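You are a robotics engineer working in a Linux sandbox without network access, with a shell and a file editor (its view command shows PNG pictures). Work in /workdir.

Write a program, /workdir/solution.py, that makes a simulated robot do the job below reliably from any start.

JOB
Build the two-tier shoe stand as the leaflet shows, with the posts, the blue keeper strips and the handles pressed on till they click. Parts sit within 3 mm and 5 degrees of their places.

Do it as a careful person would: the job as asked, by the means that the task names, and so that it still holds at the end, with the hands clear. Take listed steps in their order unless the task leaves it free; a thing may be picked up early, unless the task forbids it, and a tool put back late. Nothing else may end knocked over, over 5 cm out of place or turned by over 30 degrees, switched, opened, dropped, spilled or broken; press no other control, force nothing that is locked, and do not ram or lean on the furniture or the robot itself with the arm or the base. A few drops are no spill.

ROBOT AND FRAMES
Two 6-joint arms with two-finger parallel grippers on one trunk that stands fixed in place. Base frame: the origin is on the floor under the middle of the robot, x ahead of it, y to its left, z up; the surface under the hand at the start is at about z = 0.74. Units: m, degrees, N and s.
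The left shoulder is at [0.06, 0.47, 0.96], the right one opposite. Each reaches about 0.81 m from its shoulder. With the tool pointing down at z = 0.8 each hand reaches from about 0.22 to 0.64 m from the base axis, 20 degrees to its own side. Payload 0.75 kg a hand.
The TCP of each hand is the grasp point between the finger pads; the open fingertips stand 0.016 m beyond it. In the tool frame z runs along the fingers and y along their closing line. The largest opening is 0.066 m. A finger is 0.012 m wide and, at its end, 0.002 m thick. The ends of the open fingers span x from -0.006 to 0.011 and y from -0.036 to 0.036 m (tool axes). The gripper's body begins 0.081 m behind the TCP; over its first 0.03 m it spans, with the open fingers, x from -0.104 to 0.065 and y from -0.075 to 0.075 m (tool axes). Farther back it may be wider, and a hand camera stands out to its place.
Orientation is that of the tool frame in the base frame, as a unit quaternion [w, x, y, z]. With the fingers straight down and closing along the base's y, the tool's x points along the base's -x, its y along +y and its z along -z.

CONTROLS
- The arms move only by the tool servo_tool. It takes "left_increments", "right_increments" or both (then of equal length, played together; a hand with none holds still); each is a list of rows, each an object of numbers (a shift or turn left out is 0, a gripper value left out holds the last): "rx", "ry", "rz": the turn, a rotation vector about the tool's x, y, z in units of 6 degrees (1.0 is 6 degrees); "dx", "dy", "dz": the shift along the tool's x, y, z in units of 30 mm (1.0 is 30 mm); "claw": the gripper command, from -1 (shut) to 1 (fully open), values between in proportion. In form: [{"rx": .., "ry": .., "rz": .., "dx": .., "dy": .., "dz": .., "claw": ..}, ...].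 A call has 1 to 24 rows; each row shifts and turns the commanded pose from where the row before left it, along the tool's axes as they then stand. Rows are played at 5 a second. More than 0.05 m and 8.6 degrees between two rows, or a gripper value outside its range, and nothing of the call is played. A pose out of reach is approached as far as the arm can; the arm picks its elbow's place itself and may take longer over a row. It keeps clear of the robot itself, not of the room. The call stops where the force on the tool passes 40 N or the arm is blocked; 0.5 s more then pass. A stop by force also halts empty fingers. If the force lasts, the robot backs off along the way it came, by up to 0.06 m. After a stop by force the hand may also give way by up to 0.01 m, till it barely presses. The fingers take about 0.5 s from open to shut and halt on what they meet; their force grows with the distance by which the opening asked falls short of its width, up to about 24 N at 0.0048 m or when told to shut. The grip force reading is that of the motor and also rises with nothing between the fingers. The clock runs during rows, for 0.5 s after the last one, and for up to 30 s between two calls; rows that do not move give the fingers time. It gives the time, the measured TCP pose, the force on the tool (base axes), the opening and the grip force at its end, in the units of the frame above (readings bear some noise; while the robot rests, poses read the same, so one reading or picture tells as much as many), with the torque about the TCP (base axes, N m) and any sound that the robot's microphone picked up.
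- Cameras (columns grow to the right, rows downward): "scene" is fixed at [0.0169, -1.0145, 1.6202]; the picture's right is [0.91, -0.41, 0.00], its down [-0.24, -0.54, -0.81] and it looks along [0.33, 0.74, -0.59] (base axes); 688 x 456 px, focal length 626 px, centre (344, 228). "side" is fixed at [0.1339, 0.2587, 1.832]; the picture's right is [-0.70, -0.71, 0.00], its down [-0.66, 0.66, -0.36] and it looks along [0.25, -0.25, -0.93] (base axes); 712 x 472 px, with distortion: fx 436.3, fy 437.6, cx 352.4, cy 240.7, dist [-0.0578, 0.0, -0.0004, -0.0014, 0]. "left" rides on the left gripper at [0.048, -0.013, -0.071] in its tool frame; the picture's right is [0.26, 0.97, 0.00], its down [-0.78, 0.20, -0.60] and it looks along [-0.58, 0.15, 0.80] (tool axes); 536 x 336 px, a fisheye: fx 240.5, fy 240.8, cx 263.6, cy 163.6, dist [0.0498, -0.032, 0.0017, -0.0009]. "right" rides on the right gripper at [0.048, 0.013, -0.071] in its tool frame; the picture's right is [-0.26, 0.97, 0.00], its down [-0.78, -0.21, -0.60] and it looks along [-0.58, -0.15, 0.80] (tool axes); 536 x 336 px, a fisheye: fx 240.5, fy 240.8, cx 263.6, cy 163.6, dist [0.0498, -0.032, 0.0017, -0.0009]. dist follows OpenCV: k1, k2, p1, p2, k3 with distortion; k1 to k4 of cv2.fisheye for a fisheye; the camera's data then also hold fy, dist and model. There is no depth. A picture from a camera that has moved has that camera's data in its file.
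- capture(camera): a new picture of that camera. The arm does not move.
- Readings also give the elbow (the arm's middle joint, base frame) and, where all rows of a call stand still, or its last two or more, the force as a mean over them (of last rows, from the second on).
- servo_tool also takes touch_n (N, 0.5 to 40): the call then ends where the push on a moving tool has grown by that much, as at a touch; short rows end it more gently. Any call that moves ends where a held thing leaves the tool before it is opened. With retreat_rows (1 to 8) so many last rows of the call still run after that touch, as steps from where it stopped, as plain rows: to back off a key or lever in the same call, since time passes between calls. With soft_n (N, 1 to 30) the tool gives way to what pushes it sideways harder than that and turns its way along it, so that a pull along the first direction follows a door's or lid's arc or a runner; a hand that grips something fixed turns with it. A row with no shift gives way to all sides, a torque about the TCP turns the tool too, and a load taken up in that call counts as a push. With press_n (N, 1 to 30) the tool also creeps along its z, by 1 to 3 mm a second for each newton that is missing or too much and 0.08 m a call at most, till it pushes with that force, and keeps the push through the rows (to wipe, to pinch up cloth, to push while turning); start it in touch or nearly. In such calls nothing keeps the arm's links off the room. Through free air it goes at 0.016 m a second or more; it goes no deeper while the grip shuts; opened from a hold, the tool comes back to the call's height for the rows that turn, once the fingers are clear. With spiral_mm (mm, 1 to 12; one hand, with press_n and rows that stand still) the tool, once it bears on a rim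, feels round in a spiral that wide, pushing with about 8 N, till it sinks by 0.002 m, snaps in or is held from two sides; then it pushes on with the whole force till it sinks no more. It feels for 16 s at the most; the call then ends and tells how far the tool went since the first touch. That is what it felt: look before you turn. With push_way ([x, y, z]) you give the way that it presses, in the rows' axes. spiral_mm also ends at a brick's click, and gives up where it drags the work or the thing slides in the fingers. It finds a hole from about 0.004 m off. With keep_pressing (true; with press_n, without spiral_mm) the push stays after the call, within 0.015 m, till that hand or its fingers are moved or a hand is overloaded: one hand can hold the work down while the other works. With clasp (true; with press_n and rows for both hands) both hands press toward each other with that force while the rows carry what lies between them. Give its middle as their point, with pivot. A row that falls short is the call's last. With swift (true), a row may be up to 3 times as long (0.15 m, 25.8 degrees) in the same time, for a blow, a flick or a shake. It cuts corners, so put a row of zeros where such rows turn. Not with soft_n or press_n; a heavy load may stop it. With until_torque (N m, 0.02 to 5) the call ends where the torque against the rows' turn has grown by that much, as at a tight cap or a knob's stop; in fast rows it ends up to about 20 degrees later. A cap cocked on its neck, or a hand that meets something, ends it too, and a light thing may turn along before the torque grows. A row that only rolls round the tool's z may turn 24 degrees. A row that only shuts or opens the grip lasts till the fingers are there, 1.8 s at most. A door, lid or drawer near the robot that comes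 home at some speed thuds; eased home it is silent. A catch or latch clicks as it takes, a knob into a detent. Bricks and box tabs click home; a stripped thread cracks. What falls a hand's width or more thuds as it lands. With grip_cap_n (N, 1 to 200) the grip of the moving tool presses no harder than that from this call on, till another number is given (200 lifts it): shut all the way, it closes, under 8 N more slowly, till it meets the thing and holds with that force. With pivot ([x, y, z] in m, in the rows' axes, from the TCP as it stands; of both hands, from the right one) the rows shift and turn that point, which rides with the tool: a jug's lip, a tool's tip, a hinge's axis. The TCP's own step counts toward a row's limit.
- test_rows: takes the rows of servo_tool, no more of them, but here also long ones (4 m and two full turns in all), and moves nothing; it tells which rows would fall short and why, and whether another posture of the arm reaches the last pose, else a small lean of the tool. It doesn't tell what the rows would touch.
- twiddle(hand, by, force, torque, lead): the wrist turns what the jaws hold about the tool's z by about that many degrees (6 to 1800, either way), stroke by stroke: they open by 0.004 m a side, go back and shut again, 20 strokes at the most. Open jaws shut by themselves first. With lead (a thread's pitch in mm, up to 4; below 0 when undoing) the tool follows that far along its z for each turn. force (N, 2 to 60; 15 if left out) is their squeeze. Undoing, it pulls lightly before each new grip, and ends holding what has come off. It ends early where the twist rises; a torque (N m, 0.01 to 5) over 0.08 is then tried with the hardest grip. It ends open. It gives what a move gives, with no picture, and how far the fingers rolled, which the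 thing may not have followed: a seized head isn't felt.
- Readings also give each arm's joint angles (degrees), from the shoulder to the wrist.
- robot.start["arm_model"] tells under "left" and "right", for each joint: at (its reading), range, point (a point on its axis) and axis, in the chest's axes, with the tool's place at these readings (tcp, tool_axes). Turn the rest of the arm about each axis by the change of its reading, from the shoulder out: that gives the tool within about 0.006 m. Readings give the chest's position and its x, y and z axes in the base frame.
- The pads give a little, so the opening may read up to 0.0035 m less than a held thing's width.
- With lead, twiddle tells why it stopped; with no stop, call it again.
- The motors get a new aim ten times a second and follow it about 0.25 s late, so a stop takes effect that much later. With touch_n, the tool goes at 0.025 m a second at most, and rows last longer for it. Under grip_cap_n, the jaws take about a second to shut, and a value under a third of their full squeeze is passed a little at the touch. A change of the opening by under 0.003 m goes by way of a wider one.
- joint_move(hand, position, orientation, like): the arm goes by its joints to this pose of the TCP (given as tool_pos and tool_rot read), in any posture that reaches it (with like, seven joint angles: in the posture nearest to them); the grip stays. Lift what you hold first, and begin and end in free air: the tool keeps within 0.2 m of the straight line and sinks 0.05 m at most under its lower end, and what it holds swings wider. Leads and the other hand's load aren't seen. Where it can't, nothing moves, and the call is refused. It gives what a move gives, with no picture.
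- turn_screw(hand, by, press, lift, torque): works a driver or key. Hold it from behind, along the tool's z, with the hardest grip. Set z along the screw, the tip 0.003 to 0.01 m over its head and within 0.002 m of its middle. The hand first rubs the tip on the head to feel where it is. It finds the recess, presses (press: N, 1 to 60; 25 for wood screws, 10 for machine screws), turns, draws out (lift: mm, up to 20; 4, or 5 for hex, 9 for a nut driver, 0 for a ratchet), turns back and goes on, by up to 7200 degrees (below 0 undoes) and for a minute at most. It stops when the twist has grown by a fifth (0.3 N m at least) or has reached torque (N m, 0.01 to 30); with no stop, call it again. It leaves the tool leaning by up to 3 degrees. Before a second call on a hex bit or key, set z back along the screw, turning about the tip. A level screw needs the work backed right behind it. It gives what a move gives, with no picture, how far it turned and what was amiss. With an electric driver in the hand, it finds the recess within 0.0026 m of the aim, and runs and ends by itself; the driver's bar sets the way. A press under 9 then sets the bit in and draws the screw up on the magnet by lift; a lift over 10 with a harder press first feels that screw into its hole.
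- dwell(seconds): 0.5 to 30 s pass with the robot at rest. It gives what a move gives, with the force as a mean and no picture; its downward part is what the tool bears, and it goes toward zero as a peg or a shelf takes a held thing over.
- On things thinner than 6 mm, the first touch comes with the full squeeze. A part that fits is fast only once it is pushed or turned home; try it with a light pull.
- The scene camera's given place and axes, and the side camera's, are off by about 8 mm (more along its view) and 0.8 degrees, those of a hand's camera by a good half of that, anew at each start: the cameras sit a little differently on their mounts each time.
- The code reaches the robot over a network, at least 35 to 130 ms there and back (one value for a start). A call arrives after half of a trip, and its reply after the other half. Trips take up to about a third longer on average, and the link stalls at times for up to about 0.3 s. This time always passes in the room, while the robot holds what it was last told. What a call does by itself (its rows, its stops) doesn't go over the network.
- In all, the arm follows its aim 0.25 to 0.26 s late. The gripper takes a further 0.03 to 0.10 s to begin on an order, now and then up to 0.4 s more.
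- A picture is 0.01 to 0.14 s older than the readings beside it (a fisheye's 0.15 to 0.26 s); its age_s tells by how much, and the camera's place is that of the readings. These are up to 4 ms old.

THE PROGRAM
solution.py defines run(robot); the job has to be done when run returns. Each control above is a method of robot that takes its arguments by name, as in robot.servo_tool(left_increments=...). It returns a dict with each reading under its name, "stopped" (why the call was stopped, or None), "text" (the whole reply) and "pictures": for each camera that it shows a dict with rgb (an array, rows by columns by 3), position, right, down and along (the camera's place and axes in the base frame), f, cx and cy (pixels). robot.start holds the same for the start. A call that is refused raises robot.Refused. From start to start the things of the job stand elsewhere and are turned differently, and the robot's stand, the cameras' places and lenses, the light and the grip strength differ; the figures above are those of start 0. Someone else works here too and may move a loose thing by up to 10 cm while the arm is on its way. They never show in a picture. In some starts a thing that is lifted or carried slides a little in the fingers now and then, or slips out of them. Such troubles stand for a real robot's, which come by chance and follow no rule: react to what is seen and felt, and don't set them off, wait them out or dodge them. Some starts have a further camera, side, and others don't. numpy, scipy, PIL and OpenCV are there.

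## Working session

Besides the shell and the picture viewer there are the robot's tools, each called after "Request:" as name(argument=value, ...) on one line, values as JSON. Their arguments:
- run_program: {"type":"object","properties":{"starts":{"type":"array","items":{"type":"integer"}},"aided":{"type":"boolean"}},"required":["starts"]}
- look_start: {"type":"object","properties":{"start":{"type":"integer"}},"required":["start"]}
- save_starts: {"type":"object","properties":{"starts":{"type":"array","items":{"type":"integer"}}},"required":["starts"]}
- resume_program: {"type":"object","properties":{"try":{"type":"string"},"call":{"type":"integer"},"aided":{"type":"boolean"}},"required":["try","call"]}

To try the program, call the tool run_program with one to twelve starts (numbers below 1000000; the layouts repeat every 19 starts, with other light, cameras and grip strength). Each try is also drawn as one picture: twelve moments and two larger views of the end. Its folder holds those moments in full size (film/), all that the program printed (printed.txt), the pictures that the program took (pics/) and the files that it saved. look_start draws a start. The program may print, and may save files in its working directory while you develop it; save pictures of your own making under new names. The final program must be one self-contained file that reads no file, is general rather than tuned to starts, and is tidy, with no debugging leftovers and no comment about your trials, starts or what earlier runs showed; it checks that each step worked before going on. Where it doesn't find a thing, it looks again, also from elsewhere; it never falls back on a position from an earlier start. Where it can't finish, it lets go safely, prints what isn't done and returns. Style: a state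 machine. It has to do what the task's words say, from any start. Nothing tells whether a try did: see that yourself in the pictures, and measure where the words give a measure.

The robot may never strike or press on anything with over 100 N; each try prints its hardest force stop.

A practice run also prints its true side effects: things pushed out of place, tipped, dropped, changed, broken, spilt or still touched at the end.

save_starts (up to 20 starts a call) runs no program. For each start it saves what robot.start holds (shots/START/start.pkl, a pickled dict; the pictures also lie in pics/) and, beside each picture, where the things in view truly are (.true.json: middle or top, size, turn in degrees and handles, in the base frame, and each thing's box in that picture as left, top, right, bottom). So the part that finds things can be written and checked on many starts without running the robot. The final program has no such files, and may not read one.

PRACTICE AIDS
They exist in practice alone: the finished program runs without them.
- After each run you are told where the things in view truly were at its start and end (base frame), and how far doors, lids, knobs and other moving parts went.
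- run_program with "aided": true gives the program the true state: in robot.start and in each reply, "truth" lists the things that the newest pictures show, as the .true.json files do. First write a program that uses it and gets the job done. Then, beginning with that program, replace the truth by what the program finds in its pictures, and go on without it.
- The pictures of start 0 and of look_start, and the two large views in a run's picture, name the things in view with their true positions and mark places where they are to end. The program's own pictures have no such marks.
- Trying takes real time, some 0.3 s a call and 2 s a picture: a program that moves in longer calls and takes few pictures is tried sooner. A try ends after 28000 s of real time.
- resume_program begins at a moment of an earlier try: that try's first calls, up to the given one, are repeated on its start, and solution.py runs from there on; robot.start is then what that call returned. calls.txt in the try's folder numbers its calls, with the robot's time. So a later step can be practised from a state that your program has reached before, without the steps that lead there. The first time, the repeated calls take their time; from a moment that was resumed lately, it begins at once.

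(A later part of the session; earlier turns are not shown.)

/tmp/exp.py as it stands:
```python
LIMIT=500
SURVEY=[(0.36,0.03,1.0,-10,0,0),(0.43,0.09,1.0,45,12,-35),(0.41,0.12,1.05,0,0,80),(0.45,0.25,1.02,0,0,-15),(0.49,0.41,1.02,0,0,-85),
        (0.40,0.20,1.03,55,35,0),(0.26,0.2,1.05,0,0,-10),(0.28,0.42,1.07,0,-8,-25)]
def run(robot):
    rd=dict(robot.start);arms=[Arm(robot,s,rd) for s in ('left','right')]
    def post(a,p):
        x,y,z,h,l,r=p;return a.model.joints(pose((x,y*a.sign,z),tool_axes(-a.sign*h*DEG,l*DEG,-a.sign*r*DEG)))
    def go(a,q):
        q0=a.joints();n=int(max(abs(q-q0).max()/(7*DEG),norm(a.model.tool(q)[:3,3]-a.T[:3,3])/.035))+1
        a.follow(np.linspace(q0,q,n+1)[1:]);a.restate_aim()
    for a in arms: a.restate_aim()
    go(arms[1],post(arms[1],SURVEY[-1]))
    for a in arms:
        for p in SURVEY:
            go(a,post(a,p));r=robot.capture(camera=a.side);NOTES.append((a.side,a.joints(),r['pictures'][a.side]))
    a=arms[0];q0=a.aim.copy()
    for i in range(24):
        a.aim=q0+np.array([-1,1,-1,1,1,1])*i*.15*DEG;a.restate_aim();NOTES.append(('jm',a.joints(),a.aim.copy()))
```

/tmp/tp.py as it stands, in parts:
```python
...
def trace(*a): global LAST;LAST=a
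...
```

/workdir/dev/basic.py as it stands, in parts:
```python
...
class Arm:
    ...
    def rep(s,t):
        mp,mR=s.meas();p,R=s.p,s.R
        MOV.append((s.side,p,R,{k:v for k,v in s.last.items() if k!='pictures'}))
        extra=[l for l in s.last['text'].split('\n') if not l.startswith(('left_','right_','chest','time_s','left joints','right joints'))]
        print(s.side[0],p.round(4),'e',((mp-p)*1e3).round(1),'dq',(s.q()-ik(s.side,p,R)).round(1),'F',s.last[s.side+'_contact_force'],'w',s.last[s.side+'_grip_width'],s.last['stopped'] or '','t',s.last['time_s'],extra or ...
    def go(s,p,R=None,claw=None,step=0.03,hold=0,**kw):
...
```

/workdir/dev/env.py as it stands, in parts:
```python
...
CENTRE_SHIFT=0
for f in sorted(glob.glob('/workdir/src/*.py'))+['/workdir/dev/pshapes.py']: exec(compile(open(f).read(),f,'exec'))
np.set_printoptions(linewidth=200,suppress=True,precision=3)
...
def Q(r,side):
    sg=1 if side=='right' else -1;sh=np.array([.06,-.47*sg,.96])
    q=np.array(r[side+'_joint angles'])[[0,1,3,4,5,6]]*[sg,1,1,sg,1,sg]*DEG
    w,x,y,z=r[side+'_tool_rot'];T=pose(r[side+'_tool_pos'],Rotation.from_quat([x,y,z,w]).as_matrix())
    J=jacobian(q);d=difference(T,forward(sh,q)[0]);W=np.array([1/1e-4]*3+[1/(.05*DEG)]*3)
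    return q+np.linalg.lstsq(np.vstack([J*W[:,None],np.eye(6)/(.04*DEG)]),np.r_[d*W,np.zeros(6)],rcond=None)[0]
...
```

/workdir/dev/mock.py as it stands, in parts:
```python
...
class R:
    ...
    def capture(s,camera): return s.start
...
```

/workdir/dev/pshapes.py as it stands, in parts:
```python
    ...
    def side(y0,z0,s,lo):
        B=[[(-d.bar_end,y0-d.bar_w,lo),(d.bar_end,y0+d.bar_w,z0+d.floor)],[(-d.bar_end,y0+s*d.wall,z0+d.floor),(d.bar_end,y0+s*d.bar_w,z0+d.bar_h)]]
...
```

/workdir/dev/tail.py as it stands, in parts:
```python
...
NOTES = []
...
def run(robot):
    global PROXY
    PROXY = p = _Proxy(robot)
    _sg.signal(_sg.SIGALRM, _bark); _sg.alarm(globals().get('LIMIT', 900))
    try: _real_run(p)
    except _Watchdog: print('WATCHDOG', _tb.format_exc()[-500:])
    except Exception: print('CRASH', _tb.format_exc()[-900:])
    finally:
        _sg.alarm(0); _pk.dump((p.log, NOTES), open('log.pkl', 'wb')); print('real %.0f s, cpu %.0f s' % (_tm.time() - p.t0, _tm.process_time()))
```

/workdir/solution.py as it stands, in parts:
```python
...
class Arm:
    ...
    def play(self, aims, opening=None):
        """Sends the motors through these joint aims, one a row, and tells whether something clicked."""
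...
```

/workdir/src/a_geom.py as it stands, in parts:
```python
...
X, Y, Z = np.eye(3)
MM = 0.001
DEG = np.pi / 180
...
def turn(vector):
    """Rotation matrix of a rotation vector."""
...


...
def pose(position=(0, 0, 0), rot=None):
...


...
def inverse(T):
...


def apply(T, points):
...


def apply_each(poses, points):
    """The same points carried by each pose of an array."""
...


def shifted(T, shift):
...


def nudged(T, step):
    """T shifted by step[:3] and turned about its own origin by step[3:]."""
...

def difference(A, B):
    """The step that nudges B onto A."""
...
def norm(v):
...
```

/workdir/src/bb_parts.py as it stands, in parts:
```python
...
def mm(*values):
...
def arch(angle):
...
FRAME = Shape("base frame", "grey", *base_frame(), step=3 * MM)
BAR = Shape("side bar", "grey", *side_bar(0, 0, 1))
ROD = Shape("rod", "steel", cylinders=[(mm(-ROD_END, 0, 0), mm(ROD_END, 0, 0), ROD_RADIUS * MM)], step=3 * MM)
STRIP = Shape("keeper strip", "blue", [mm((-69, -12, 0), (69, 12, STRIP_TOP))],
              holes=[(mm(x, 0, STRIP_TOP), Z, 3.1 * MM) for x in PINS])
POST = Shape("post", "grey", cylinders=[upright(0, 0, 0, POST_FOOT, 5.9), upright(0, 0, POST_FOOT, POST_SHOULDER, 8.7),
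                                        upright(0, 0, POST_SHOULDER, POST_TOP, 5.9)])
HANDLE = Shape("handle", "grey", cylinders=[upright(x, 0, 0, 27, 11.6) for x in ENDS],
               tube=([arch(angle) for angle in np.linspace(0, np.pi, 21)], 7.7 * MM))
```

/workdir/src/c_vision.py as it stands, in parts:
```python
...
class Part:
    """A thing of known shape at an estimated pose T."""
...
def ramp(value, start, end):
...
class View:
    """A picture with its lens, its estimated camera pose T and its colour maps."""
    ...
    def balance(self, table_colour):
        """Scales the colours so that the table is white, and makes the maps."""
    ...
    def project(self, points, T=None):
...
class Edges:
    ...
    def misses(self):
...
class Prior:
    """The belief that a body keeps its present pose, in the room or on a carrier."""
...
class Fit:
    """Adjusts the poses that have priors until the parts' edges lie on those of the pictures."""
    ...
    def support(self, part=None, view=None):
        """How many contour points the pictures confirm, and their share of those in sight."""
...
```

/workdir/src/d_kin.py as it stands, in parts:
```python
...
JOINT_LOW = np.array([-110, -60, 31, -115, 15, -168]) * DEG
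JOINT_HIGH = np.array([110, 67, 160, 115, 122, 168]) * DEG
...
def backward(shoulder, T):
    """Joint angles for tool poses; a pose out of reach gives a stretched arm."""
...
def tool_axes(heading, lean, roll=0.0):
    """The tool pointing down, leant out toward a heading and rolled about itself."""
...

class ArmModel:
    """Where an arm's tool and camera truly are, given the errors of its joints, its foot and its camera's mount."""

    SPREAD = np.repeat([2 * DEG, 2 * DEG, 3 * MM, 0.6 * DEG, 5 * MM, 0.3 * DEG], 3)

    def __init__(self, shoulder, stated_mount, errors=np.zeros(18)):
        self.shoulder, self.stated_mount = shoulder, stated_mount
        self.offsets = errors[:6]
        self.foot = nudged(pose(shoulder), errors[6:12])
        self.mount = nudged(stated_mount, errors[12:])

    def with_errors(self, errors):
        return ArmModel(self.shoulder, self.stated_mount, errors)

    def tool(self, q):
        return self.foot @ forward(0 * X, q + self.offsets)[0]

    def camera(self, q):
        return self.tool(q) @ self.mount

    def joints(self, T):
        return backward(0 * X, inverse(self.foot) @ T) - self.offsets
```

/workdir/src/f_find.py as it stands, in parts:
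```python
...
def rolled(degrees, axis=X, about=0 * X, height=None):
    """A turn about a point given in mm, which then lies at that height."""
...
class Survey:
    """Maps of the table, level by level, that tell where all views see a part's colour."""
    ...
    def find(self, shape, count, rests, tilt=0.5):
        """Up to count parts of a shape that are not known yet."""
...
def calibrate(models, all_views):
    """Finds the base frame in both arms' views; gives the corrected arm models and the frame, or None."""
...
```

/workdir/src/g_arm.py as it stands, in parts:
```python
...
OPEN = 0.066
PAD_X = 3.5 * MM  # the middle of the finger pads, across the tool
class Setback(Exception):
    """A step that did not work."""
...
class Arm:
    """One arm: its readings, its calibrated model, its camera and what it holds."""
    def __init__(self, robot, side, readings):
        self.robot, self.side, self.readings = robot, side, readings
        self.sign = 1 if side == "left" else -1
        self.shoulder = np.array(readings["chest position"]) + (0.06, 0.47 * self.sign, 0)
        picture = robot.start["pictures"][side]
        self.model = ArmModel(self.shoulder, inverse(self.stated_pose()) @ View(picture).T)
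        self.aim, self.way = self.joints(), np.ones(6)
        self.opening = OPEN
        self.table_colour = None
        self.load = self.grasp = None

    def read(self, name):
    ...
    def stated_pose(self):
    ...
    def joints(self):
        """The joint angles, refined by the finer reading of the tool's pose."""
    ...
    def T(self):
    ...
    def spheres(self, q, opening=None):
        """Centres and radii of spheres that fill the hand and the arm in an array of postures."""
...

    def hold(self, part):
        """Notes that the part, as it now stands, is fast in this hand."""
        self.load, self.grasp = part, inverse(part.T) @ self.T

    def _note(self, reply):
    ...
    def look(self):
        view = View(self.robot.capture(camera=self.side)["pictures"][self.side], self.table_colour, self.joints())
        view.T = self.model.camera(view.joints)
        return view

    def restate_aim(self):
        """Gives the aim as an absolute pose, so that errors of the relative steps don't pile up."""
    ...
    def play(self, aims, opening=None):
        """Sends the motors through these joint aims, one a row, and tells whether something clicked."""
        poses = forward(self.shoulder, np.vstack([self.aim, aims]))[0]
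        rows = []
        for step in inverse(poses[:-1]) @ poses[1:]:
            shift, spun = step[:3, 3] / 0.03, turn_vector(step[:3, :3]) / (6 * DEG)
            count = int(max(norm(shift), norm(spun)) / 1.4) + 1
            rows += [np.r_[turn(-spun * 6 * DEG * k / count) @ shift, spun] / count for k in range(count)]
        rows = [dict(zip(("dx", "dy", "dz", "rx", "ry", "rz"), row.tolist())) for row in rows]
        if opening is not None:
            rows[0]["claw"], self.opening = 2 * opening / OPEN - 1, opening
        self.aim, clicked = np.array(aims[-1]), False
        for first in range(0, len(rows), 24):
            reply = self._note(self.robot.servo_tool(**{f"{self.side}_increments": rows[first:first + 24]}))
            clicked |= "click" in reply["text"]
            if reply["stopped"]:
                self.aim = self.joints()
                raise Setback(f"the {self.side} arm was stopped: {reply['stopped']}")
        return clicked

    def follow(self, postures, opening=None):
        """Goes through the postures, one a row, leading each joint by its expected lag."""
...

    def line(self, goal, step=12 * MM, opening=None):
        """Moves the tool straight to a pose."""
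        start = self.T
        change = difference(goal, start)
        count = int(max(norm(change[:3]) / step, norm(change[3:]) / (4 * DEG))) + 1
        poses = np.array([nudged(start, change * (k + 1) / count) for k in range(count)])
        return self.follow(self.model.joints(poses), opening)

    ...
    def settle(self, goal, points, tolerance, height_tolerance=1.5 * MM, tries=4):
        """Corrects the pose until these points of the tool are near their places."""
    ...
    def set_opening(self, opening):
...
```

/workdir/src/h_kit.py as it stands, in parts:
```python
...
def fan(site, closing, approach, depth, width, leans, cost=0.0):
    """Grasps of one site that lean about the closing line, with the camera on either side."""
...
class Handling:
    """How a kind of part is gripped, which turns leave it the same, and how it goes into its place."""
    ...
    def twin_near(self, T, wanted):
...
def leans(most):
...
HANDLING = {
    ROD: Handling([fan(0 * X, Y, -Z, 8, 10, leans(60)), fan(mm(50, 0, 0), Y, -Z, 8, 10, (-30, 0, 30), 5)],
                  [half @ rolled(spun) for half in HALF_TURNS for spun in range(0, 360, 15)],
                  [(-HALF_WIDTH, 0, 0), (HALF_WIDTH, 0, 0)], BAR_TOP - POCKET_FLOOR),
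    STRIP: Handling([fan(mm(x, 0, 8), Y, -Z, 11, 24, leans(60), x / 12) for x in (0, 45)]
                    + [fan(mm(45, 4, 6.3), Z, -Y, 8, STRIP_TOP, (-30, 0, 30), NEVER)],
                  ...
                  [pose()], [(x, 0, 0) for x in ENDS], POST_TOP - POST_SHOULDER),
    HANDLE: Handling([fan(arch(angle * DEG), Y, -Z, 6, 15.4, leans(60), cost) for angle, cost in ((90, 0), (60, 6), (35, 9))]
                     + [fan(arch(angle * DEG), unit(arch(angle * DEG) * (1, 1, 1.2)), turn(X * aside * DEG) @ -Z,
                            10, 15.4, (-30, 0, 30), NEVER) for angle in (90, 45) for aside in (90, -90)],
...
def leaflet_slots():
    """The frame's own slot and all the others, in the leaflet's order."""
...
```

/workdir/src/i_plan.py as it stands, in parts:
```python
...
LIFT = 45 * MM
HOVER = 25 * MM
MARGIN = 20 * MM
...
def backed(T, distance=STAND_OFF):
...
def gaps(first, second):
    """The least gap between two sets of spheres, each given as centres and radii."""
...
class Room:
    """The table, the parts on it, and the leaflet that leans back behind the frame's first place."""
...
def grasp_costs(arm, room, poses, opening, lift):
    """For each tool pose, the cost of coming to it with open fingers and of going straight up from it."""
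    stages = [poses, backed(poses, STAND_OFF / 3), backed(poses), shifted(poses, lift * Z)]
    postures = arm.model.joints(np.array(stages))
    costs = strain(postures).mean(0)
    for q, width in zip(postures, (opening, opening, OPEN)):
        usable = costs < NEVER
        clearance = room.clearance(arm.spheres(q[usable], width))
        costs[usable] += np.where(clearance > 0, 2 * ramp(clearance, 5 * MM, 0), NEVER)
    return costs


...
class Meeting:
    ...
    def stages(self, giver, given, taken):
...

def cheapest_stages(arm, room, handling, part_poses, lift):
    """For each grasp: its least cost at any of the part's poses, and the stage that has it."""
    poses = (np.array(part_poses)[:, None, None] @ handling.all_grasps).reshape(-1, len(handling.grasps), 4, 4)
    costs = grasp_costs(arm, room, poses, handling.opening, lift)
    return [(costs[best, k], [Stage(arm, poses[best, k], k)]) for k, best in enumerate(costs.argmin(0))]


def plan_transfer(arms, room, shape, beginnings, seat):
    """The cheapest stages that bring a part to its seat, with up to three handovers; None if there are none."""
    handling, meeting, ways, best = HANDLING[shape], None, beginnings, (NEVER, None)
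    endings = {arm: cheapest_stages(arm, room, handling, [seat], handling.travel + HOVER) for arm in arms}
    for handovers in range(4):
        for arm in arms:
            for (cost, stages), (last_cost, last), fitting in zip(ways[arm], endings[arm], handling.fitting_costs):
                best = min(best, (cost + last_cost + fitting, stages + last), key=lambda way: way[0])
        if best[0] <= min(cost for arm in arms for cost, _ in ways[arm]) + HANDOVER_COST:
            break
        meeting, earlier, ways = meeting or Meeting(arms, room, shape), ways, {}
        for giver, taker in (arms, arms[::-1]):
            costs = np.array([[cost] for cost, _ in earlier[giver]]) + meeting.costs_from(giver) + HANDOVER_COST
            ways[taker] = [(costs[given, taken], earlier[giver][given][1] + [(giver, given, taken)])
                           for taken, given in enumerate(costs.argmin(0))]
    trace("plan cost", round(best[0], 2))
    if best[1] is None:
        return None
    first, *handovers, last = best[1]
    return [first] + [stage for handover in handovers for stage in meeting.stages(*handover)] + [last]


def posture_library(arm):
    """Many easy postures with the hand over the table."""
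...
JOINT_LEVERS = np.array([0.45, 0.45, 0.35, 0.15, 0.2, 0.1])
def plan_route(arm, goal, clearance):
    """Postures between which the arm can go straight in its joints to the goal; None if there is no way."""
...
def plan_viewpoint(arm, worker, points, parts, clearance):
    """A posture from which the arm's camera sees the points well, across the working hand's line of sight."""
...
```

```bash
cd /workdir; python3 - <<'E'
import re
p='src/h_kit.py';s=open(p).read()
s=s.replace("""[fan(0 * X, Y, -Z, 8, 10, leans(60)), fan(mm(50, 0, 0), Y, -Z, 8, 10, (-30, 0, 30), 5)]""","""[fan(mm(x, 0, 0), Y, -Z, 8, 10, leans(45), x / 12) for x in (0, 30, 70)]""")
s=s.replace("""x / 12) for x in (0, 45)]""","""x / 10) for x in (0, 18, 36, 58)]""")
s=s.replace("""    HANDLE: Handling([fan(arch(angle * DEG), Y, -Z, 6, 15.4, leans(60), cost) for angle, cost in ((90, 0), (60, 6), (35, 9))]
""","""    HANDLE: Handling([fan(arch(angle * DEG), Y, -Z, 6, 15.4, leans(60), (90 - angle) / 5) for angle in (90, 75, 60, 35)]
                     + [fan(arch(90 * DEG), *apply(rolled(aside), [Y, -Z]), 6, 15.4, leans(45), aside / 20)
                        for aside in (20, 40)]
""")
open(p,'w').write(s)

p='src/d_kin.py';s=open(p).read()
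s=s.replace("self.foot = nudged(pose(shoulder), errors[6:12])","self.foot = self.calibrated_foot = nudged(pose(shoulder), errors[6:12])")
s=s.replace("\n\n\n\nclass ArmModel","\n\n\nclass ArmModel")
open(p,'w').write(s+"\n")

p='src/g_arm.py';s=open(p).read()
s=s.replace("""        picture = robot.start["pictures"][side]
        self.model = ArmModel(self.shoulder, inverse(self.stated_pose()) @ View(picture).T)
""","""        self.lens = View(robot.capture(camera=side)["pictures"][side])
        self.model = ArmModel(self.shoulder, inverse(self.stated_pose()) @ self.lens.T)
        self.library = posture_library(self)
""")
s=s.replace("""        self.table_colour = None
""","""        self.table_colour = self.clear_sight = None
""")
s=s.replace("""        view.T = self.model.camera(view.joints)
        return view
""","""        self.model.foot = self.model.calibrated_foot
        view.T = self.model.camera(view.joints)
        self._note({})
        return view

    def trust(self, view):
        \"\"\"Corrects the model, for postures near this one, by the camera's fitted pose.\"\"\"
        self.model.foot = view.T @ inverse(self.model.camera(view.joints)) @ self.model.foot
        if self.load:
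            self.hold(self.load)

    def learn_camera(self, views):
        \"\"\"Learns the table's colour and the open fingers' outline from many views.\"\"\"
        colours = np.array([view.table_colour for view in views])
        self.table_colour = np.median(colours / colours[:, 1:2], axis=0) * np.median(colours[:, 1])
        for view in views:
            view.balance(self.table_colour)
        clear = np.median([view.usable for view in views], axis=0)
        self.clear_sight = ramp(cv2.blur(clear, (61, 61), borderType=cv2.BORDER_CONSTANT), 0.7, 1)

    def posture(self, x, y, z, heading, lean, roll):
        \"\"\"The joint angles for a pose that is given for the left arm and mirrored for the right.\"\"\"
        axes = tool_axes(-self.sign * heading * DEG, lean * DEG, -self.sign * roll * DEG)
        return self.model.joints(pose((x, y * self.sign, z), axes))
""")
s=s.replace("""    def line(self, goal""","""    def sweep(self, route):
        \"\"\"Goes straight in the joints from posture to posture, slowing at each corner.\"\"\"
        postures = []
        for a, b in zip([self.joints()] + route, route):
            count = int(max(abs(b - a).max() / (7 * DEG), norm((b - a) * JOINT_LEVERS) / 0.035)) + 2
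            postures += list(a + np.outer(np.r_[0.5:count - 1, count - 1] / (count - 1), b - a))
        self.follow(postures)
        self.restate_aim()

    def line(self, goal""")
open(p,'w').write(s+"\n")
E
cat > src/j_job.py <<'E'
# ------------------------------------------------------------------- the job

# Tool poses of the left hand (x, y, z, heading, lean, roll) from which the table is surveyed; the last is for resting.
SURVEY_POSES = [(0.36, 0.03, 1.0, -10, 0, 0), (0.43, 0.09, 1.0, 45, 12, -35), (0.41, 0.12, 1.05, 0, 0, 80),
                (0.45, 0.25, 1.02, 0, 0, -15), (0.49, 0.41, 1.02, 0, 0, -85), (0.40, 0.20, 1.03, 55, 35, 0),
                (0.26, 0.2, 1.05, 0, 0, -10), (0.28, 0.42, 1.07, 0, -8, -25)]
MOST_SETBACKS = 6  # for one part


class Job:
    """The state machine: each state is a method that returns the next state."""

    def __init__(self, robot):
        readings = dict(robot.start)
        self.arms = [Arm(robot, side, readings) for side in ("left", "right")]
        self.slots = leaflet_slots()
        self.parts, self.frame, self.site = [], None, None
        self.slot = self.part = self.handling = None
        self.stages, self.setbacks = [], 0

    def run(self):
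        state = self.survey
        while state:
            trace("STATE", state.__name__)
            try:
                state = state()
            except Setback as setback:
                print(f"Setback: {setback}")
                self.setbacks += 1
                state = self.recover if self.setbacks < MOST_SETBACKS else self.finish

    # ---- helpers

    def other(self, arm):
        return self.arms[arm is self.arms[0]]

    def loose(self, shape):
        fitted = [slot.part for slot in self.slots]
        return [part for part in self.parts if part.shape is shape and part not in fitted]

    def room(self):
        loads = [arm.load for arm in self.arms]
        return Room([part for part in self.parts if part not in loads], self.site)

    def clearance_of(self, arm):
        """A function that tells how far the arm and its load keep from everything else in given postures."""
        room, other = self.room(), self.other(arm)
        fixed = other.bulk(other.joints())

        def clearance(postures):
            moving = arm.bulk(postures)
            return np.minimum(room.clearance(moving), gaps(moving, fixed) - 5 * MM)
        return clearance

    def travel(self, arm, goal, onward=None):
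        """Takes an arm to a posture; the other one makes way if it is near that or the next posture."""
        other = self.other(arm)
        needed = np.array([goal, goal if onward is None else onward])
        crowded = gaps(arm.bulk(needed), other.spheres(other.joints())).min() < 1.5 * MARGIN
        route = None if crowded and not other.load else plan_route(arm, goal, self.clearance_of(arm))
        if route is None and not other.load:
            self.rest(other)
            route = plan_route(arm, goal, self.clearance_of(arm))
        if route is None:
            raise Setback(f"the {arm.side} arm finds no free way")
        arm.sweep(route)

    def rest(self, arm):
        route = plan_route(arm, arm.posture(*SURVEY_POSES[-1]), self.clearance_of(arm))
        if route:
            arm.sweep(route)

    def come_before(self, stage):
        self.travel(stage.arm, *stage.arm.model.joints(np.array([backed(stage.T), stage.T])))

    def observe(self, arms, priors=(), slack=1.0):
        """Fits the hands, their loads and the parts with priors to a new picture from each of these arms."""
        views, priors = [arm.look() for arm in arms], list(priors)
        for arm, view in zip(arms, views):
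            if arm.load:
                pads = arm.T @ pose((PAD_X, 0, 8 * MM))
                priors.append(Prior(arm.load, np.multiply((2, 0.7, 2), slack), np.multiply((1.5, 3, 1.5), slack), view, pads))
        pairs = list(itertools.product(views, [prior.body for prior in priors]))
        fit = Fit(pairs, priors + [Prior(view, 1, 0.2) for view in views], self.parts)
        for arm, view in zip(arms, views):
            arm.trust(view)
        trace("observed", fit, views)
        return fit

    def observe_slot(self, priors=(), slack=1.0):
        """Looks at the part and at what is to bear it; gives the offsets of its pegs from their seats."""
        bases = dict.fromkeys(base.part for base in self.slot.bases if base.part is not self.frame)
        stand = [Prior(self.frame, (2, 2, 0.05), (0.02, 0.02, 0.6))] + [Prior(base, 0.4, 0.4, self.frame) for base in bases]
        fit = self.observe(self.arms, stand + list(priors), slack)
        for part in (self.frame, self.part):
            count, share = fit.support(part)
            if share < 0.4:
                raise Setback(f"the {part.shape.name} is not where it was expected")
        offsets = self.peg_offsets()
        trace("pegs", np.round(offsets / MM, 1).tolist())
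        return offsets

    def peg_offsets(self):
        seat = self.seat()
        return apply(self.part.T, self.handling.pegs) - apply(seat, self.handling.pegs)

    def seat(self):
        return self.handling.twin_near(self.slot.seat(self.frame), self.part.T)

    def take(self, stage):
        """Goes in on the part from the stand-off and shuts the fingers on it."""
        arm, grasp = stage.arm, self.handling.grasps[stage.grasp]
        goal = self.handling.twin_near(self.part.T, stage.T @ inverse(grasp)) @ grasp
        arm.set_opening(self.handling.opening)
        arm.line(goal)
        arm.settle(goal, 0 * X[None], 1 * MM, tries=2)
        arm.set_opening(0)
        trace("width", arm.opening, np.round(difference(arm.T, goal) / MM, 1))
        if not -4 * MM < arm.opening - self.handling.widths[stage.grasp] < 2.5 * MM:
            raise Setback(f"the {arm.side} hand did not get hold of the {self.part.shape.name}")
        arm.hold(self.part)

    def let_go(self, arm):
        arm.load = None
        arm.set_opening(max(self.handling.opening, arm.opening))
        arm.line(backed(arm.T))
        arm.set_opening(OPEN)

    # ---- states

    def survey(self):
        """Looks over the table from many poses, calibrates the arms on the frame and finds the parts."""
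        all_views = []
        self.arms[1].sweep([self.arms[1].posture(*SURVEY_POSES[-1])])
        for arm in self.arms:
            all_views.append([])
            for place in SURVEY_POSES:
                arm.sweep([arm.posture(*place)])
                all_views[-1].append(arm.look())
            arm.learn_camera(all_views[-1])
        result = calibrate([arm.model for arm in self.arms], all_views)
        if result is None:
            raise Setback("the base frame was not found")
        models, self.frame = result
        for arm, model, views in zip(self.arms, models, all_views):
            arm.model = model
            for view in views:
                view.T = model.camera(view.joints)
        self.slots[0].part, self.site = self.frame, self.frame.T
        survey = Survey(sum(all_views, []), [self.frame])
        for shape in (STRIP, POST, HANDLE, BAR, ROD):
            survey.find(shape, sum(slot.shape is shape for slot in self.slots), RESTS[shape][:1])
        self.parts = survey.known
        return self.choose

    def choose(self):
        """Takes the leaflet's next slot and plans how a part gets there."""
        slot = next((slot for slot in self.slots if slot.part is None), None)
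        if slot is None:
            return self.finish
        if slot is not self.slot:
            self.slot, self.handling, self.setbacks = slot, HANDLING[slot.shape], 0
        trace("SLOT", slot.name)
        loose, room = self.loose(slot.shape), self.room()
        if not loose:
            raise Setback(f"no loose {slot.shape.name} is in sight")
        beginnings = {arm: cheapest_stages(arm, room, self.handling, [part.T for part in loose], LIFT) for arm in self.arms}
        self.stages = plan_transfer(self.arms, room, slot.shape, beginnings, slot.seat(self.frame))
        if self.stages is None:
            raise Setback(f"no {slot.shape.name} can be brought to its place")
        place = self.stages[0].T @ inverse(self.handling.grasps[self.stages[0].grasp])
        self.part = min(loose, key=lambda part: norm(part.T[:3, 3] - place[:3, 3]))
        trace("stages", self.stages)
        return self.pick

    def pick(self):
        stage, part = self.stages.pop(0), self.part
        self.come_before(stage)
        middle = pose(apply(part.T, part.shape.hull).mean(0))
        count, share = self.observe([stage.arm], [Prior(part, (2, 2, 0.5), (0.7, 0.7, 1.5), axes=middle)]).support(part)
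        if share < 0.45:
            raise Setback(f"the {part.shape.name} has been moved")
        self.take(stage)
        stage.arm.line(shifted(stage.arm.T, LIFT * Z))
        return self.hand_over if len(self.stages) > 1 else self.carry

    def hand_over(self):
        giving, taking = self.stages.pop(0), self.stages.pop(0)
        self.travel(giving.arm, giving.arm.model.joints(giving.T))
        self.come_before(taking)
        if self.observe(self.arms).support(self.part)[1] < 0.4:
            raise Setback(f"the {self.part.shape.name} is not in the hand as expected")
        self.take(taking)
        self.let_go(giving.arm)
        self.rest(giving.arm)
        return self.hand_over if len(self.stages) > 1 else self.carry

    def carry(self):
        """Brings the part over its place, and the other hand to where it can watch."""
        stage, height = self.stages[0], self.handling.travel
        arm, watcher = stage.arm, self.other(stage.arm)
        seat = self.handling.twin_near(self.slot.seat(self.frame), stage.T @ inverse(arm.grasp))
        goal = seat @ arm.grasp
        postures = arm.model.joints(np.array([shifted(goal, (height + HOVER) * Z), goal, backed(goal)]))
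        self.travel(arm, *postures[:2])
        clearance, ahead = self.clearance_of(watcher), [arm.bulk(q) for q in postures[1:]]

        def spare(q):
            return np.min([clearance(q)] + [gaps(watcher.bulk(q), bulk) for bulk in ahead], axis=0)
        points = apply(seat, self.handling.pegs) + (height + 4 * MM) * Z
        viewpoint = plan_viewpoint(watcher, arm, points, [part for part in self.parts if part is not self.part], spare)
        if viewpoint is not None and norm(viewpoint - watcher.joints()) > 1 * DEG:
            self.travel(watcher, viewpoint)
        return self.align

    def align(self):
        """Lines the part up just over its place."""
        arm, gap = self.stages[0].arm, self.handling.travel + 3.5 * MM
        for attempt in range(4):
            offsets = self.observe_slot(slack=0.3 if attempt else 1)
            if norm(offsets[:, :2]).max() < 0.7 * MM and abs(offsets[:, 2] - gap).max() < 2 * MM:
                break
            goal = shifted(self.seat(), gap * Z) @ arm.grasp
            if not attempt:
                arm.line(goal)
            arm.settle(goal, apply(inverse(arm.grasp), self.handling.pegs), 0.45 * MM)
        return self.insert

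    def insert(self):
        return self.release

    def release(self):
        """Lets go, and checks that the part sits in its place."""
        self.let_go(self.stages[0].arm)
        offsets = self.observe_slot([Prior(self.part, 1.5, 0.8, self.frame)])
        if norm(offsets).max() > 2.5 * MM:
            raise Setback(f"the {self.slot.name} does not sit in its place")
        self.part.T = self.handling.twin_near(self.part.T, self.frame.T @ self.slot.place)
        self.slot.part = self.part
        return self.choose

    def recover(self):
        return self.finish

    def finish(self):
        missing = [slot.name for slot in self.slots if slot.part is None]
        print("Not done: " + ", ".join(missing) if missing else "The shoe stand is built.")


def run(robot):
    Job(robot).run()
E
python3 - <<'E'
p='/workdir/src/g_arm.py';s=open(p).read()
s=s.replace("""    def hold(self, part):""","""    def bulk(self, q):
        \"\"\"The same spheres, and more for the load.\"\"\"
        centres, radii = self.spheres(q)
        hull = apply(inverse(self.grasp), self.load.shape.hull) if self.load else np.zeros((0, 3))
        centres = np.concatenate([centres, apply_each(self.model.tool(q), hull)], axis=-2)
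        return centres, np.r_[radii, np.full(len(hull), 3 * MM)]

    def hold(self, part):""")
open(p,'w').write(s)
p='/workdir/src/i_plan.py';s=open(p).read()
s=s.replace("""    costs = grasp_costs(arm, room, poses, handling.opening, lift)
""","""    outward = np.repeat(arm.sign * np.array(part_poses)[:, 1, 3], len(handling.twins))
    costs = grasp_costs(arm, room, poses, handling.opening, lift) + 8 * (outward.max() - outward)[:, None]
""")
open(p,'w').write(s)
E
grep -n "def survey" -A3 src/j_job.py; ls runs/008_start22; grep -rn getcwd runs/*/printed.txt | head -2
```

```text
131:    def survey(self):
132-        """Looks over the table from many poses, calibrates the arms on the frame and finds the parts."""
133-        all_views = []
134-        self.arms[1].sweep([self.arms[1].posture(*SURVEY_POSES[-1])])
calls.txt
film
film.png
log.pkl
pics
printed.txt
solution.py
```

```bash
cd /workdir; cat > dev/trace.py <<'E'


# ======== development tracing
_TR = open('trace.txt', 'w'); _OBS = [0]
def _overlay(view, edges):
    im = cv2.resize(np.clip(view.rgb * 210, 0, 255).astype(np.uint8), None, fx=2, fy=2, interpolation=cv2.INTER_CUBIC)
    for e in edges:
        if e.view is not view: continue
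        P = (view.project(apply(e.part.T, e.point)) + .5) * 2 - .5
        for p, f, m, pol in zip(P, e.found, e.misses(), e.polarity):
            c = ((0, 255, 0) if pol else (0, 255, 255)) if f and abs(m) < 1 else ((255, 0, 0) if pol else (255, 150, 0))
            cv2.circle(im, (int(round(p[0] * 16)), int(round(p[1] * 16))), 10, c, -1, cv2.LINE_AA, 4)
    return im
def trace(*a):
    px = globals().get('PROXY')
    t = next((l[2]['time_s'] for l in px.log[::-1] if 'time_s' in l[2]), 0) if px else 0
    if a[0] == 'observed':
        fit, views = a[1:]; _OBS[0] += 1
        cv2.imwrite('o%03d.jpg' % _OBS[0], np.hstack([_overlay(v, fit.edges) for v in views])[..., ::-1], [cv2.IMWRITE_JPEG_QUALITY, 80])
        a = ('obs', _OBS[0], *['%s %s' % (b.shape.name.split()[-1], ','.join('%d:%.2f' % fit.support(b, v) for v in views)) for b in fit.bodies if isinstance(b, Part)])
        a += tuple('| %s %s' % ('view' if isinstance(p.body, View) else p.body.shape.name.split()[-1], ' '.join('%.1f' % x for x in difference(p.body.T, p.rest if p.carrier is None else p.carrier.T @ p.rest) / np.repeat([MM, DEG], 3))) for p in fit.priors)
    if a[0] == 'stages':
        h = JOB.handling
        a = ('stages', *['%s(%.0f,%.0f l%.0f%s)' % (s.arm.side[0], *apply(h.grasps[s.grasp], (PAD_X, 0, .007))[::2] / MM, np.degrees(np.arccos(-s.T[2, 2])), 'v' if s.T[2, 0] < 0 else '^') for s in a[1]])
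    if a[0] == 'STATE' and px and JOB.frame:
        NOTES.append((len(px.log), a[1], _snapshot(JOB)))
    print('%4d %4.0f' % (len(px.log) - 1 if px else 0, t), *a, file=_TR, flush=True)
def _snapshot(j):
    ix = lambda p: j.parts.index(p) if p in j.parts else None
    return dict(parts=[(p.shape.name, p.T.copy()) for p in j.parts], site=j.site, slots=[(s.name, ix(s.part)) for s in j.slots], part=ix(j.part), slot=j.slot and j.slot.name,
        stages=[(s.arm.side, s.T, s.grasp) for s in j.stages or []],
        arms=[dict(model={k: v.copy() for k, v in vars(a.model).items()}, aim=a.aim.copy(), way=a.way.copy(), opening=a.opening, colour=a.table_colour, load=ix(a.load), grasp=a.grasp) for a in j.arms])
_job_init = Job.__init__
def _init(self, robot):
    global JOB
    JOB = self; _job_init(self, robot)
Job.__init__ = _init
E
cat > dev/mock.py <<'E'
"""Kinematic dry run with perfect vision: python3 dev/mock.py world..."""
import sys,pickle,glob,os,time,io
for f in sorted(glob.glob('/workdir/src/*.py')): exec(compile(open(f).read(),f,'exec'))
os.chdir('/tmp');exec(open('/workdir/dev/trace.py').read())
_,SN=pickle.load(open('/workdir/runs/008_start22/log.pkl','rb'))
class R:
    Refused=KeyError
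    def __init__(s,st):
        s.start=pickle.load(open(f'/workdir/shots/{st}/start.pkl','rb'));s.rd=dict(s.start);s.T={};s.n=0;s.calls=0
        for sd in ('left','right'): s.T[sd]=pose(s.rd[sd+'_tool_pos'],Rotation.from_quat(np.roll(s.rd[sd+'_tool_rot'],-1)).as_matrix())
    def rep(s):
        s.calls+=1
        for sd,sg in (('left',1),('right',-1)):
            T=s.T[sd];q=backward(np.array([.06,.47*sg,.96]),T)
            if (q<JOINT_LOW-6*DEG).any() or (q>JOINT_HIGH+6*DEG).any(): print('range',sd,np.round(q/DEG))
            s.rd.update({sd+'_tool_pos':T[:3,3].tolist(),sd+'_tool_rot':np.roll(Rotation.from_matrix(T[:3,:3]).as_quat(),1).tolist(),sd+'_joint angles':np.insert(q/DEG*np.where([1,0,0,1,0,1],-sg,1),2,0).tolist()})
        return {**s.rd,'stopped':None,'text':'click'}
    def servo_tool(s,**k):
        for sd in s.T:
            for r in k.get(sd+'_increments',[]):
                d=np.array([r.get('d'+c,0) for c in 'xyz'])*.03;w=np.array([r.get('r'+c,0) for c in 'xyz'])*6*DEG
                assert norm(d)<.05 and norm(w)<8.6*DEG;s.T[sd]=s.T[sd]@pose(d,turn(w));s.n+=1
                if 'claw' in r: s.rd[sd+'_grip_width']=(r['claw']+1)/2*OPEN or WIDTH[0]
        return s.rep()
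    def joint_move(s,hand,position,orientation):
        s.T[hand]=pose(position,Rotation.from_quat(np.roll(orientation,-1)).as_matrix());return s.rep()
    def dwell(s,seconds): return s.rep()
    def capture(s,camera): return s.start
def joint_lag(q,way): return np.zeros(6)
WIDTH=[0];_take=Job.take
def take(self,stage): WIDTH[0]=self.handling.widths[stage.grasp];_take(self,stage);WIDTH[0]=0
Job.take=take
class F:
    def support(s,*a): return 999,1.
Job.observe=lambda *a,**k:F()
def survey(self):
    SH={s.name:s for s in RESTS};self.parts=[Part(SH[n],T) for n,T in WORLD];self.frame=self.slots[0].part=[p for p in self.parts if p.shape is FRAME][0];self.site=self.frame.T
    for a in self.arms:
        a.learn_camera([View(n[2]) for n in SN if n[0]==a.side]);a.sweep([a.posture(*SURVEY_POSES[-1])])
    return self.choose
Job.survey=survey
def insert(self):
    a=self.stages[0].arm;a.line(self.seat()@a.grasp);return self.release
Job.insert=insert
for st in sys.argv[1:]:
    WORLD=pickle.load(open(f'/workdir/dev/world{st}.pkl','rb'))[1];t0=time.time()
    r=R(0);run(r);print(st,'rows',r.n,'calls',r.calls,'cpu %.0f'%(time.time()-t0),flush=True)
E
export OMP_NUM_THREADS=1 OPENBLAS_NUM_THREADS=1; timeout 500 python3 dev/mock.py 22 28; grep -E "SLOT|stages|route|cost" /tmp/trace.txt | cut -c11- | tr '\n' ';' | sed 's/SLOT/\n/g; s/route //g'
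```

```text
Setback: no keeper strip can be brought to its place
Not done: upper left keeper strip, left handle, right handle
22 rows 2091 calls 316 cpu 78
Setback: the right arm finds no free way
Not done: right handle
28 rows 2572 calls 375 cpu 61

 lower rod 1;plan cost 0.91;stages l(-0,1 l15v) l(-0,1 l47v);1 1;419 3;1 1;
 lower rod 2;plan cost 0.36;stages l(-0,1 l15^) l(-0,1 l33^);42 2;37 2;23 2;
 lower rod 3;plan cost 0.22;stages l(-0,1 l15^) l(-0,1 l33^);23 2;52 2;
 lower rod 4;plan cost 0.15;stages l(-0,1 l15^) l(-0,1 l21^);23 2;102 3;1 1;
 lower right keeper strip;plan cost 0.94;stages r(-1,12 l15^) r(-1,12 l15^);1 1;1 1;27 2;1 1;
 lower left keeper strip;plan cost 0.78;stages l(0,12 l0^) l(0,12 l0^);1 1;25 2;1 1;
 far left post;plan cost 8.6;stages r(1,169 l45v) r(1,169 l45v) l(2,84 l60v) l(2,84 l60v);32 2;46 2;1 1;1 1;128 2;1 1;
 far right post;plan cost 0.16;stages r(1,118 l30v) r(1,118 l30v);113 2;33 2;29 2;
 near left post;plan cost 1.0;stages r(2,119 l60^) r(2,119 l60^);17 2;1 1;114 2;75 2;
 near right post;plan cost 0.12;stages r(1,118 l30^) r(1,118 l30^);1 1;19 2;135 2;
 left side bar;plan cost 7.79;stages r(70,14 l30v) r(70,14 l30v) l(-1,14 l45^) l(-1,14 l45^);465 3;1 1;427 2;1 1;1 1;121 2;1 1;
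 right side bar;plan cost 9.73;stages r(71,14 l45v) r(71,14 l45v);1487 2;225 3;82 2;
 upper rod 1;plan cost 0.22;stages l(-0,1 l15^) l(-0,1 l47^);360 3;872 3;285 3;
 upper rod 2;plan cost 0.18;stages l(-0,1 l15v) l(-0,1 l47v);489 3;840 3;
 upper rod 3;plan cost 0.17;stages l(-0,1 l21^) l(-0,1 l33^);678 3;671 3;34 2;
 upper rod 4;plan cost 0.93;stages l(0,1 l30^) l(0,1 l45v);413 3;717 2;1 1;
 upper right keeper strip;plan cost 2.22;stages r(-1,12 l15^) r(-1,12 l15^);1 1;131 2;309 3;69 2;
 upper left keeper strip;plan cost inf;
 lower rod 1;plan cost 0.25;stages l(-0,1 l15^) l(-0,1 l33^);1 1;31 2;1 1;
 lower rod 2;plan cost 0.13;stages l(0,1 l0^) l(0,1 l30^);21 2;1 1;26 2;1 1;
 lower rod 3;plan cost 0.08;stages l(0,1 l0^) l(0,1 l30^);26 2;27 2;19 2;
 lower rod 4;plan cost 0.01;stages l(0,1 l0^) l(0,1 l15^);26 2;21 2;1 1;
 lower right keeper strip;plan cost 6.26;stages l(39,11 l45v) l(39,11 l45v);1 1;1 1;40 2;1 1;
 lower left keeper strip;plan cost 0.93;stages l(0,12 l0v) l(0,12 l0^);1 1;22 2;1 1;
 far left post;plan cost 0.07;stages l(1,118 l30v) l(1,118 l30v);1 1;55 2;29 2;1 1;
 far right post;plan cost 5.11;stages l(2,169 l75^) l(2,169 l75^);1481 3;1 1;36 2;1 1;
 near left post;plan cost 0.28;stages l(1,119 l45v) l(1,119 l45v);24 2;34 2;1 1;
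 near right post;plan cost 0.11;stages r(1,118 l30v) r(1,118 l30v);64 2;1 1;248 3;
 left side bar;plan cost 7.97;stages r(71,14 l45v) r(71,14 l45v) l(-0,14 l30^) l(-0,14 l30^);1 1;395 2;96 2;1 1;29 2;1 1;
 right side bar;plan cost 10.22;stages r(-70,14 l15v) r(-70,14 l15v) l(37,14 l60^) l(37,14 l60^);25 2;223 2;136 3;1 1;74 3;1 1;
 upper rod 1;plan cost 0.09;stages l(-0,1 l15^) l(-0,1 l33^);446 3;857 2;1 1;
 upper rod 2;plan cost 0.03;stages l(0,1 l0^) l(0,1 l30v);390 3;653 3;19 2;
 upper rod 3;plan cost 0.07;stages l(0,1 l15^) l(0,1 l30^);274 2;1 1;436 3;1 1;
 upper rod 4;plan cost 0.27;stages l(-0,1 l21v) l(-0,1 l33v);531 3;967 3;1 1;
 upper right keeper strip;plan cost 6.23;stages l(39,11 l45^) l(39,11 l45^);311 2;1 1;595 3;1 1;
 upper left keeper strip;plan cost 0.96;stages l(-1,12 l15v) l(-1,12 l15v);33 2;151 2;1 1;
 left handle;plan cost 7.57;stages r(73,64 l30^) r(73,64 l30^) l(1,91 l30v) l(1,91 l30v);32 2;27 2;1 1;1 1;111 2;1 1;
 right handle;plan cost 4.72;stages r(1,91 l57v) r(1,91 l57v);46 2;263 0;1 1;263 0;
```

```bash
cd /workdir; python3 - <<'E'
p='/workdir/src/i_plan.py';s=open(p).read()
s=s.replace("zip(postures, (opening, opening, OPEN)):","zip(postures, (opening, opening, OPEN, opening)):")
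s=s.replace('''def cheapest_stages(arm, room, handling, part_poses, lift):
    """For each grasp: its least cost at any of the part's poses, and the stage that has it."""''','''def cheapest_stages(arm, room, handling, part_poses, lift, extra_costs=0):
    """For each grasp: its least cost at any of the part's poses, and the stage that has it."""''')
s=s.replace("""    outward = np.repeat(arm.sign * np.array(part_poses)[:, 1, 3], len(handling.twins))
    costs = grasp_costs(arm, room, poses, handling.opening, lift) + 8 * (outward.max() - outward)[:, None]
""","""    costs = grasp_costs(arm, room, poses, handling.opening, lift) + np.repeat(extra_costs, len(handling.twins))[:, None]
""")
s=s.replace('''def plan_transfer(''','''def picking_stages(arm, room, parts, frame):
    """The ways to pick up one of the parts; those go first that the stand would hem in or the other arm can't reach."""
    poses = np.array([part.T for part in parts])
    apart = cKDTree(apply(frame.T, FRAME.hull)).query(poses[:, :3, 3])[0]
    extra = 40 * np.minimum(apart, 0.16) - 8 * arm.sign * poses[:, 1, 3]
    return cheapest_stages(arm, room, HANDLING[parts[0].shape], poses, LIFT, extra - extra.min())


def plan_transfer(''')
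open(p,'w').write(s)
p='/workdir/src/j_job.py';s=open(p).read()
s=s.replace("beginnings = {arm: cheapest_stages(arm, room, self.handling, [part.T for part in loose], LIFT) for arm in self.arms}","beginnings = {arm: picking_stages(arm, room, loose, self.frame) for arm in self.arms}")
open(p,'w').write(s)
E
cat > dev/layouts.py <<'E'
import json
print('LAYOUTS=',[[t for t in json.load(open(f'/workdir/shots/{s}/pics/000_scene.true.json'))['things'] if 'frame' in t['name']][0]['centre'][:2] for s in range(19)])
E
(python3 dev/layouts.py; cat <<'E'
LIMIT=1100
import os
_survey=Job.survey
def survey(self):
    global VARIANT
    r=_survey(self);lay=int(np.argmin(norm(np.array(LAYOUTS)-self.frame.T[:2,3])))
    print(os.getcwd(),lay,len(self.parts))
    VARIANT,which={2:'A1',8:'B1',7:'A1',4:'A2',13:'B2',10:'B2',14:'A2',9:'B1'}.get(lay,'A2')
    keep=(lambda s:'lower' in s.name) if which=='1' else (lambda s:s.shape in (POST,BAR,HANDLE))
    self.slots=self.slots[:1]+[s for s in self.slots[1:] if keep(s)]
    return r
Job.survey=survey
def state(arm,goal,tag):
    d=difference(arm.T,goal);txt=[l for l in arm.readings['text'].split('\n') if not l.startswith(('left','right','chest','time'))]
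    trace(tag,np.round(d/np.repeat([MM,DEG],3),1),'F',arm.read('contact_force'),'lag',np.round((arm.joints()-arm.aim)/DEG,2),txt)
def insert(self):
    arm=self.stages[0].arm;h=self.handling;goal=self.seat()@arm.grasp;state(arm,goal,'start')
    if VARIANT=='A' or self.part.shape is ROD:
        arm.line(shifted(goal,max(h.travel-8*MM,0)*Z),step=3*MM);state(arm,goal,'in8')
        if (arm.T[2,3]-goal[2,3])>h.travel-2.5*MM:
            self.observe_slot(slack=.5);self.setbacks+=1
            if self.setbacks>3: raise Setback('blocked')
            arm.line(shifted(goal,(h.travel+4*MM)*Z));return self.align
        c=arm.line(goal,step=5*MM);state(arm,goal,'seat')
        for k in range(6 if self.part.shape not in (ROD,BAR) else 1):
            if c: break
            try: c=arm.play([arm.model.joints(shifted(arm.model.tool(arm.aim),-4*MM*Z))]*2)
            except Setback as e: state(arm,goal,str(e));break
            state(arm,goal,'press')
    else:
        down=(arm.T[:3,:3].T@-Z).tolist()
        arm._note(arm.robot.servo_tool(**{arm.side+'_increments':[{'dx':0}]*20},press_n=25,spiral_mm=3,push_way=down))
        state(arm,goal,'spiral');arm.aim=arm.joints()
    self.observe_slot(slack=.7)
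    return self.release
Job.insert=insert
def recover(self):
    for a in self.arms:
        if a.load: self.let_go(a)
    self.part.T=self.frame.T@self.slot.place;self.slot.part=self.part
    global FAILS;FAILS=globals().get('FAILS',0)+1
    return self.choose if FAILS<4 else self.finish
Job.recover=recover
E
) > /tmp/exp.py
cat > dev/build.sh <<'E'
cd /workdir; cat src/*.py dev/trace.py ${1:-/tmp/exp.py} dev/tail.py > solution.py; python3 -m py_compile solution.py
E
sh dev/build.sh; export OMP_NUM_THREADS=1 OPENBLAS_NUM_THREADS=1; timeout 500 python3 dev/mock.py 22 28
```

```text
The shoe stand is built.
22 rows 2671 calls 382 cpu 80
Setback: the right arm finds no free way
Not done: right handle
28 rows 2581 calls 372 cpu 54
```

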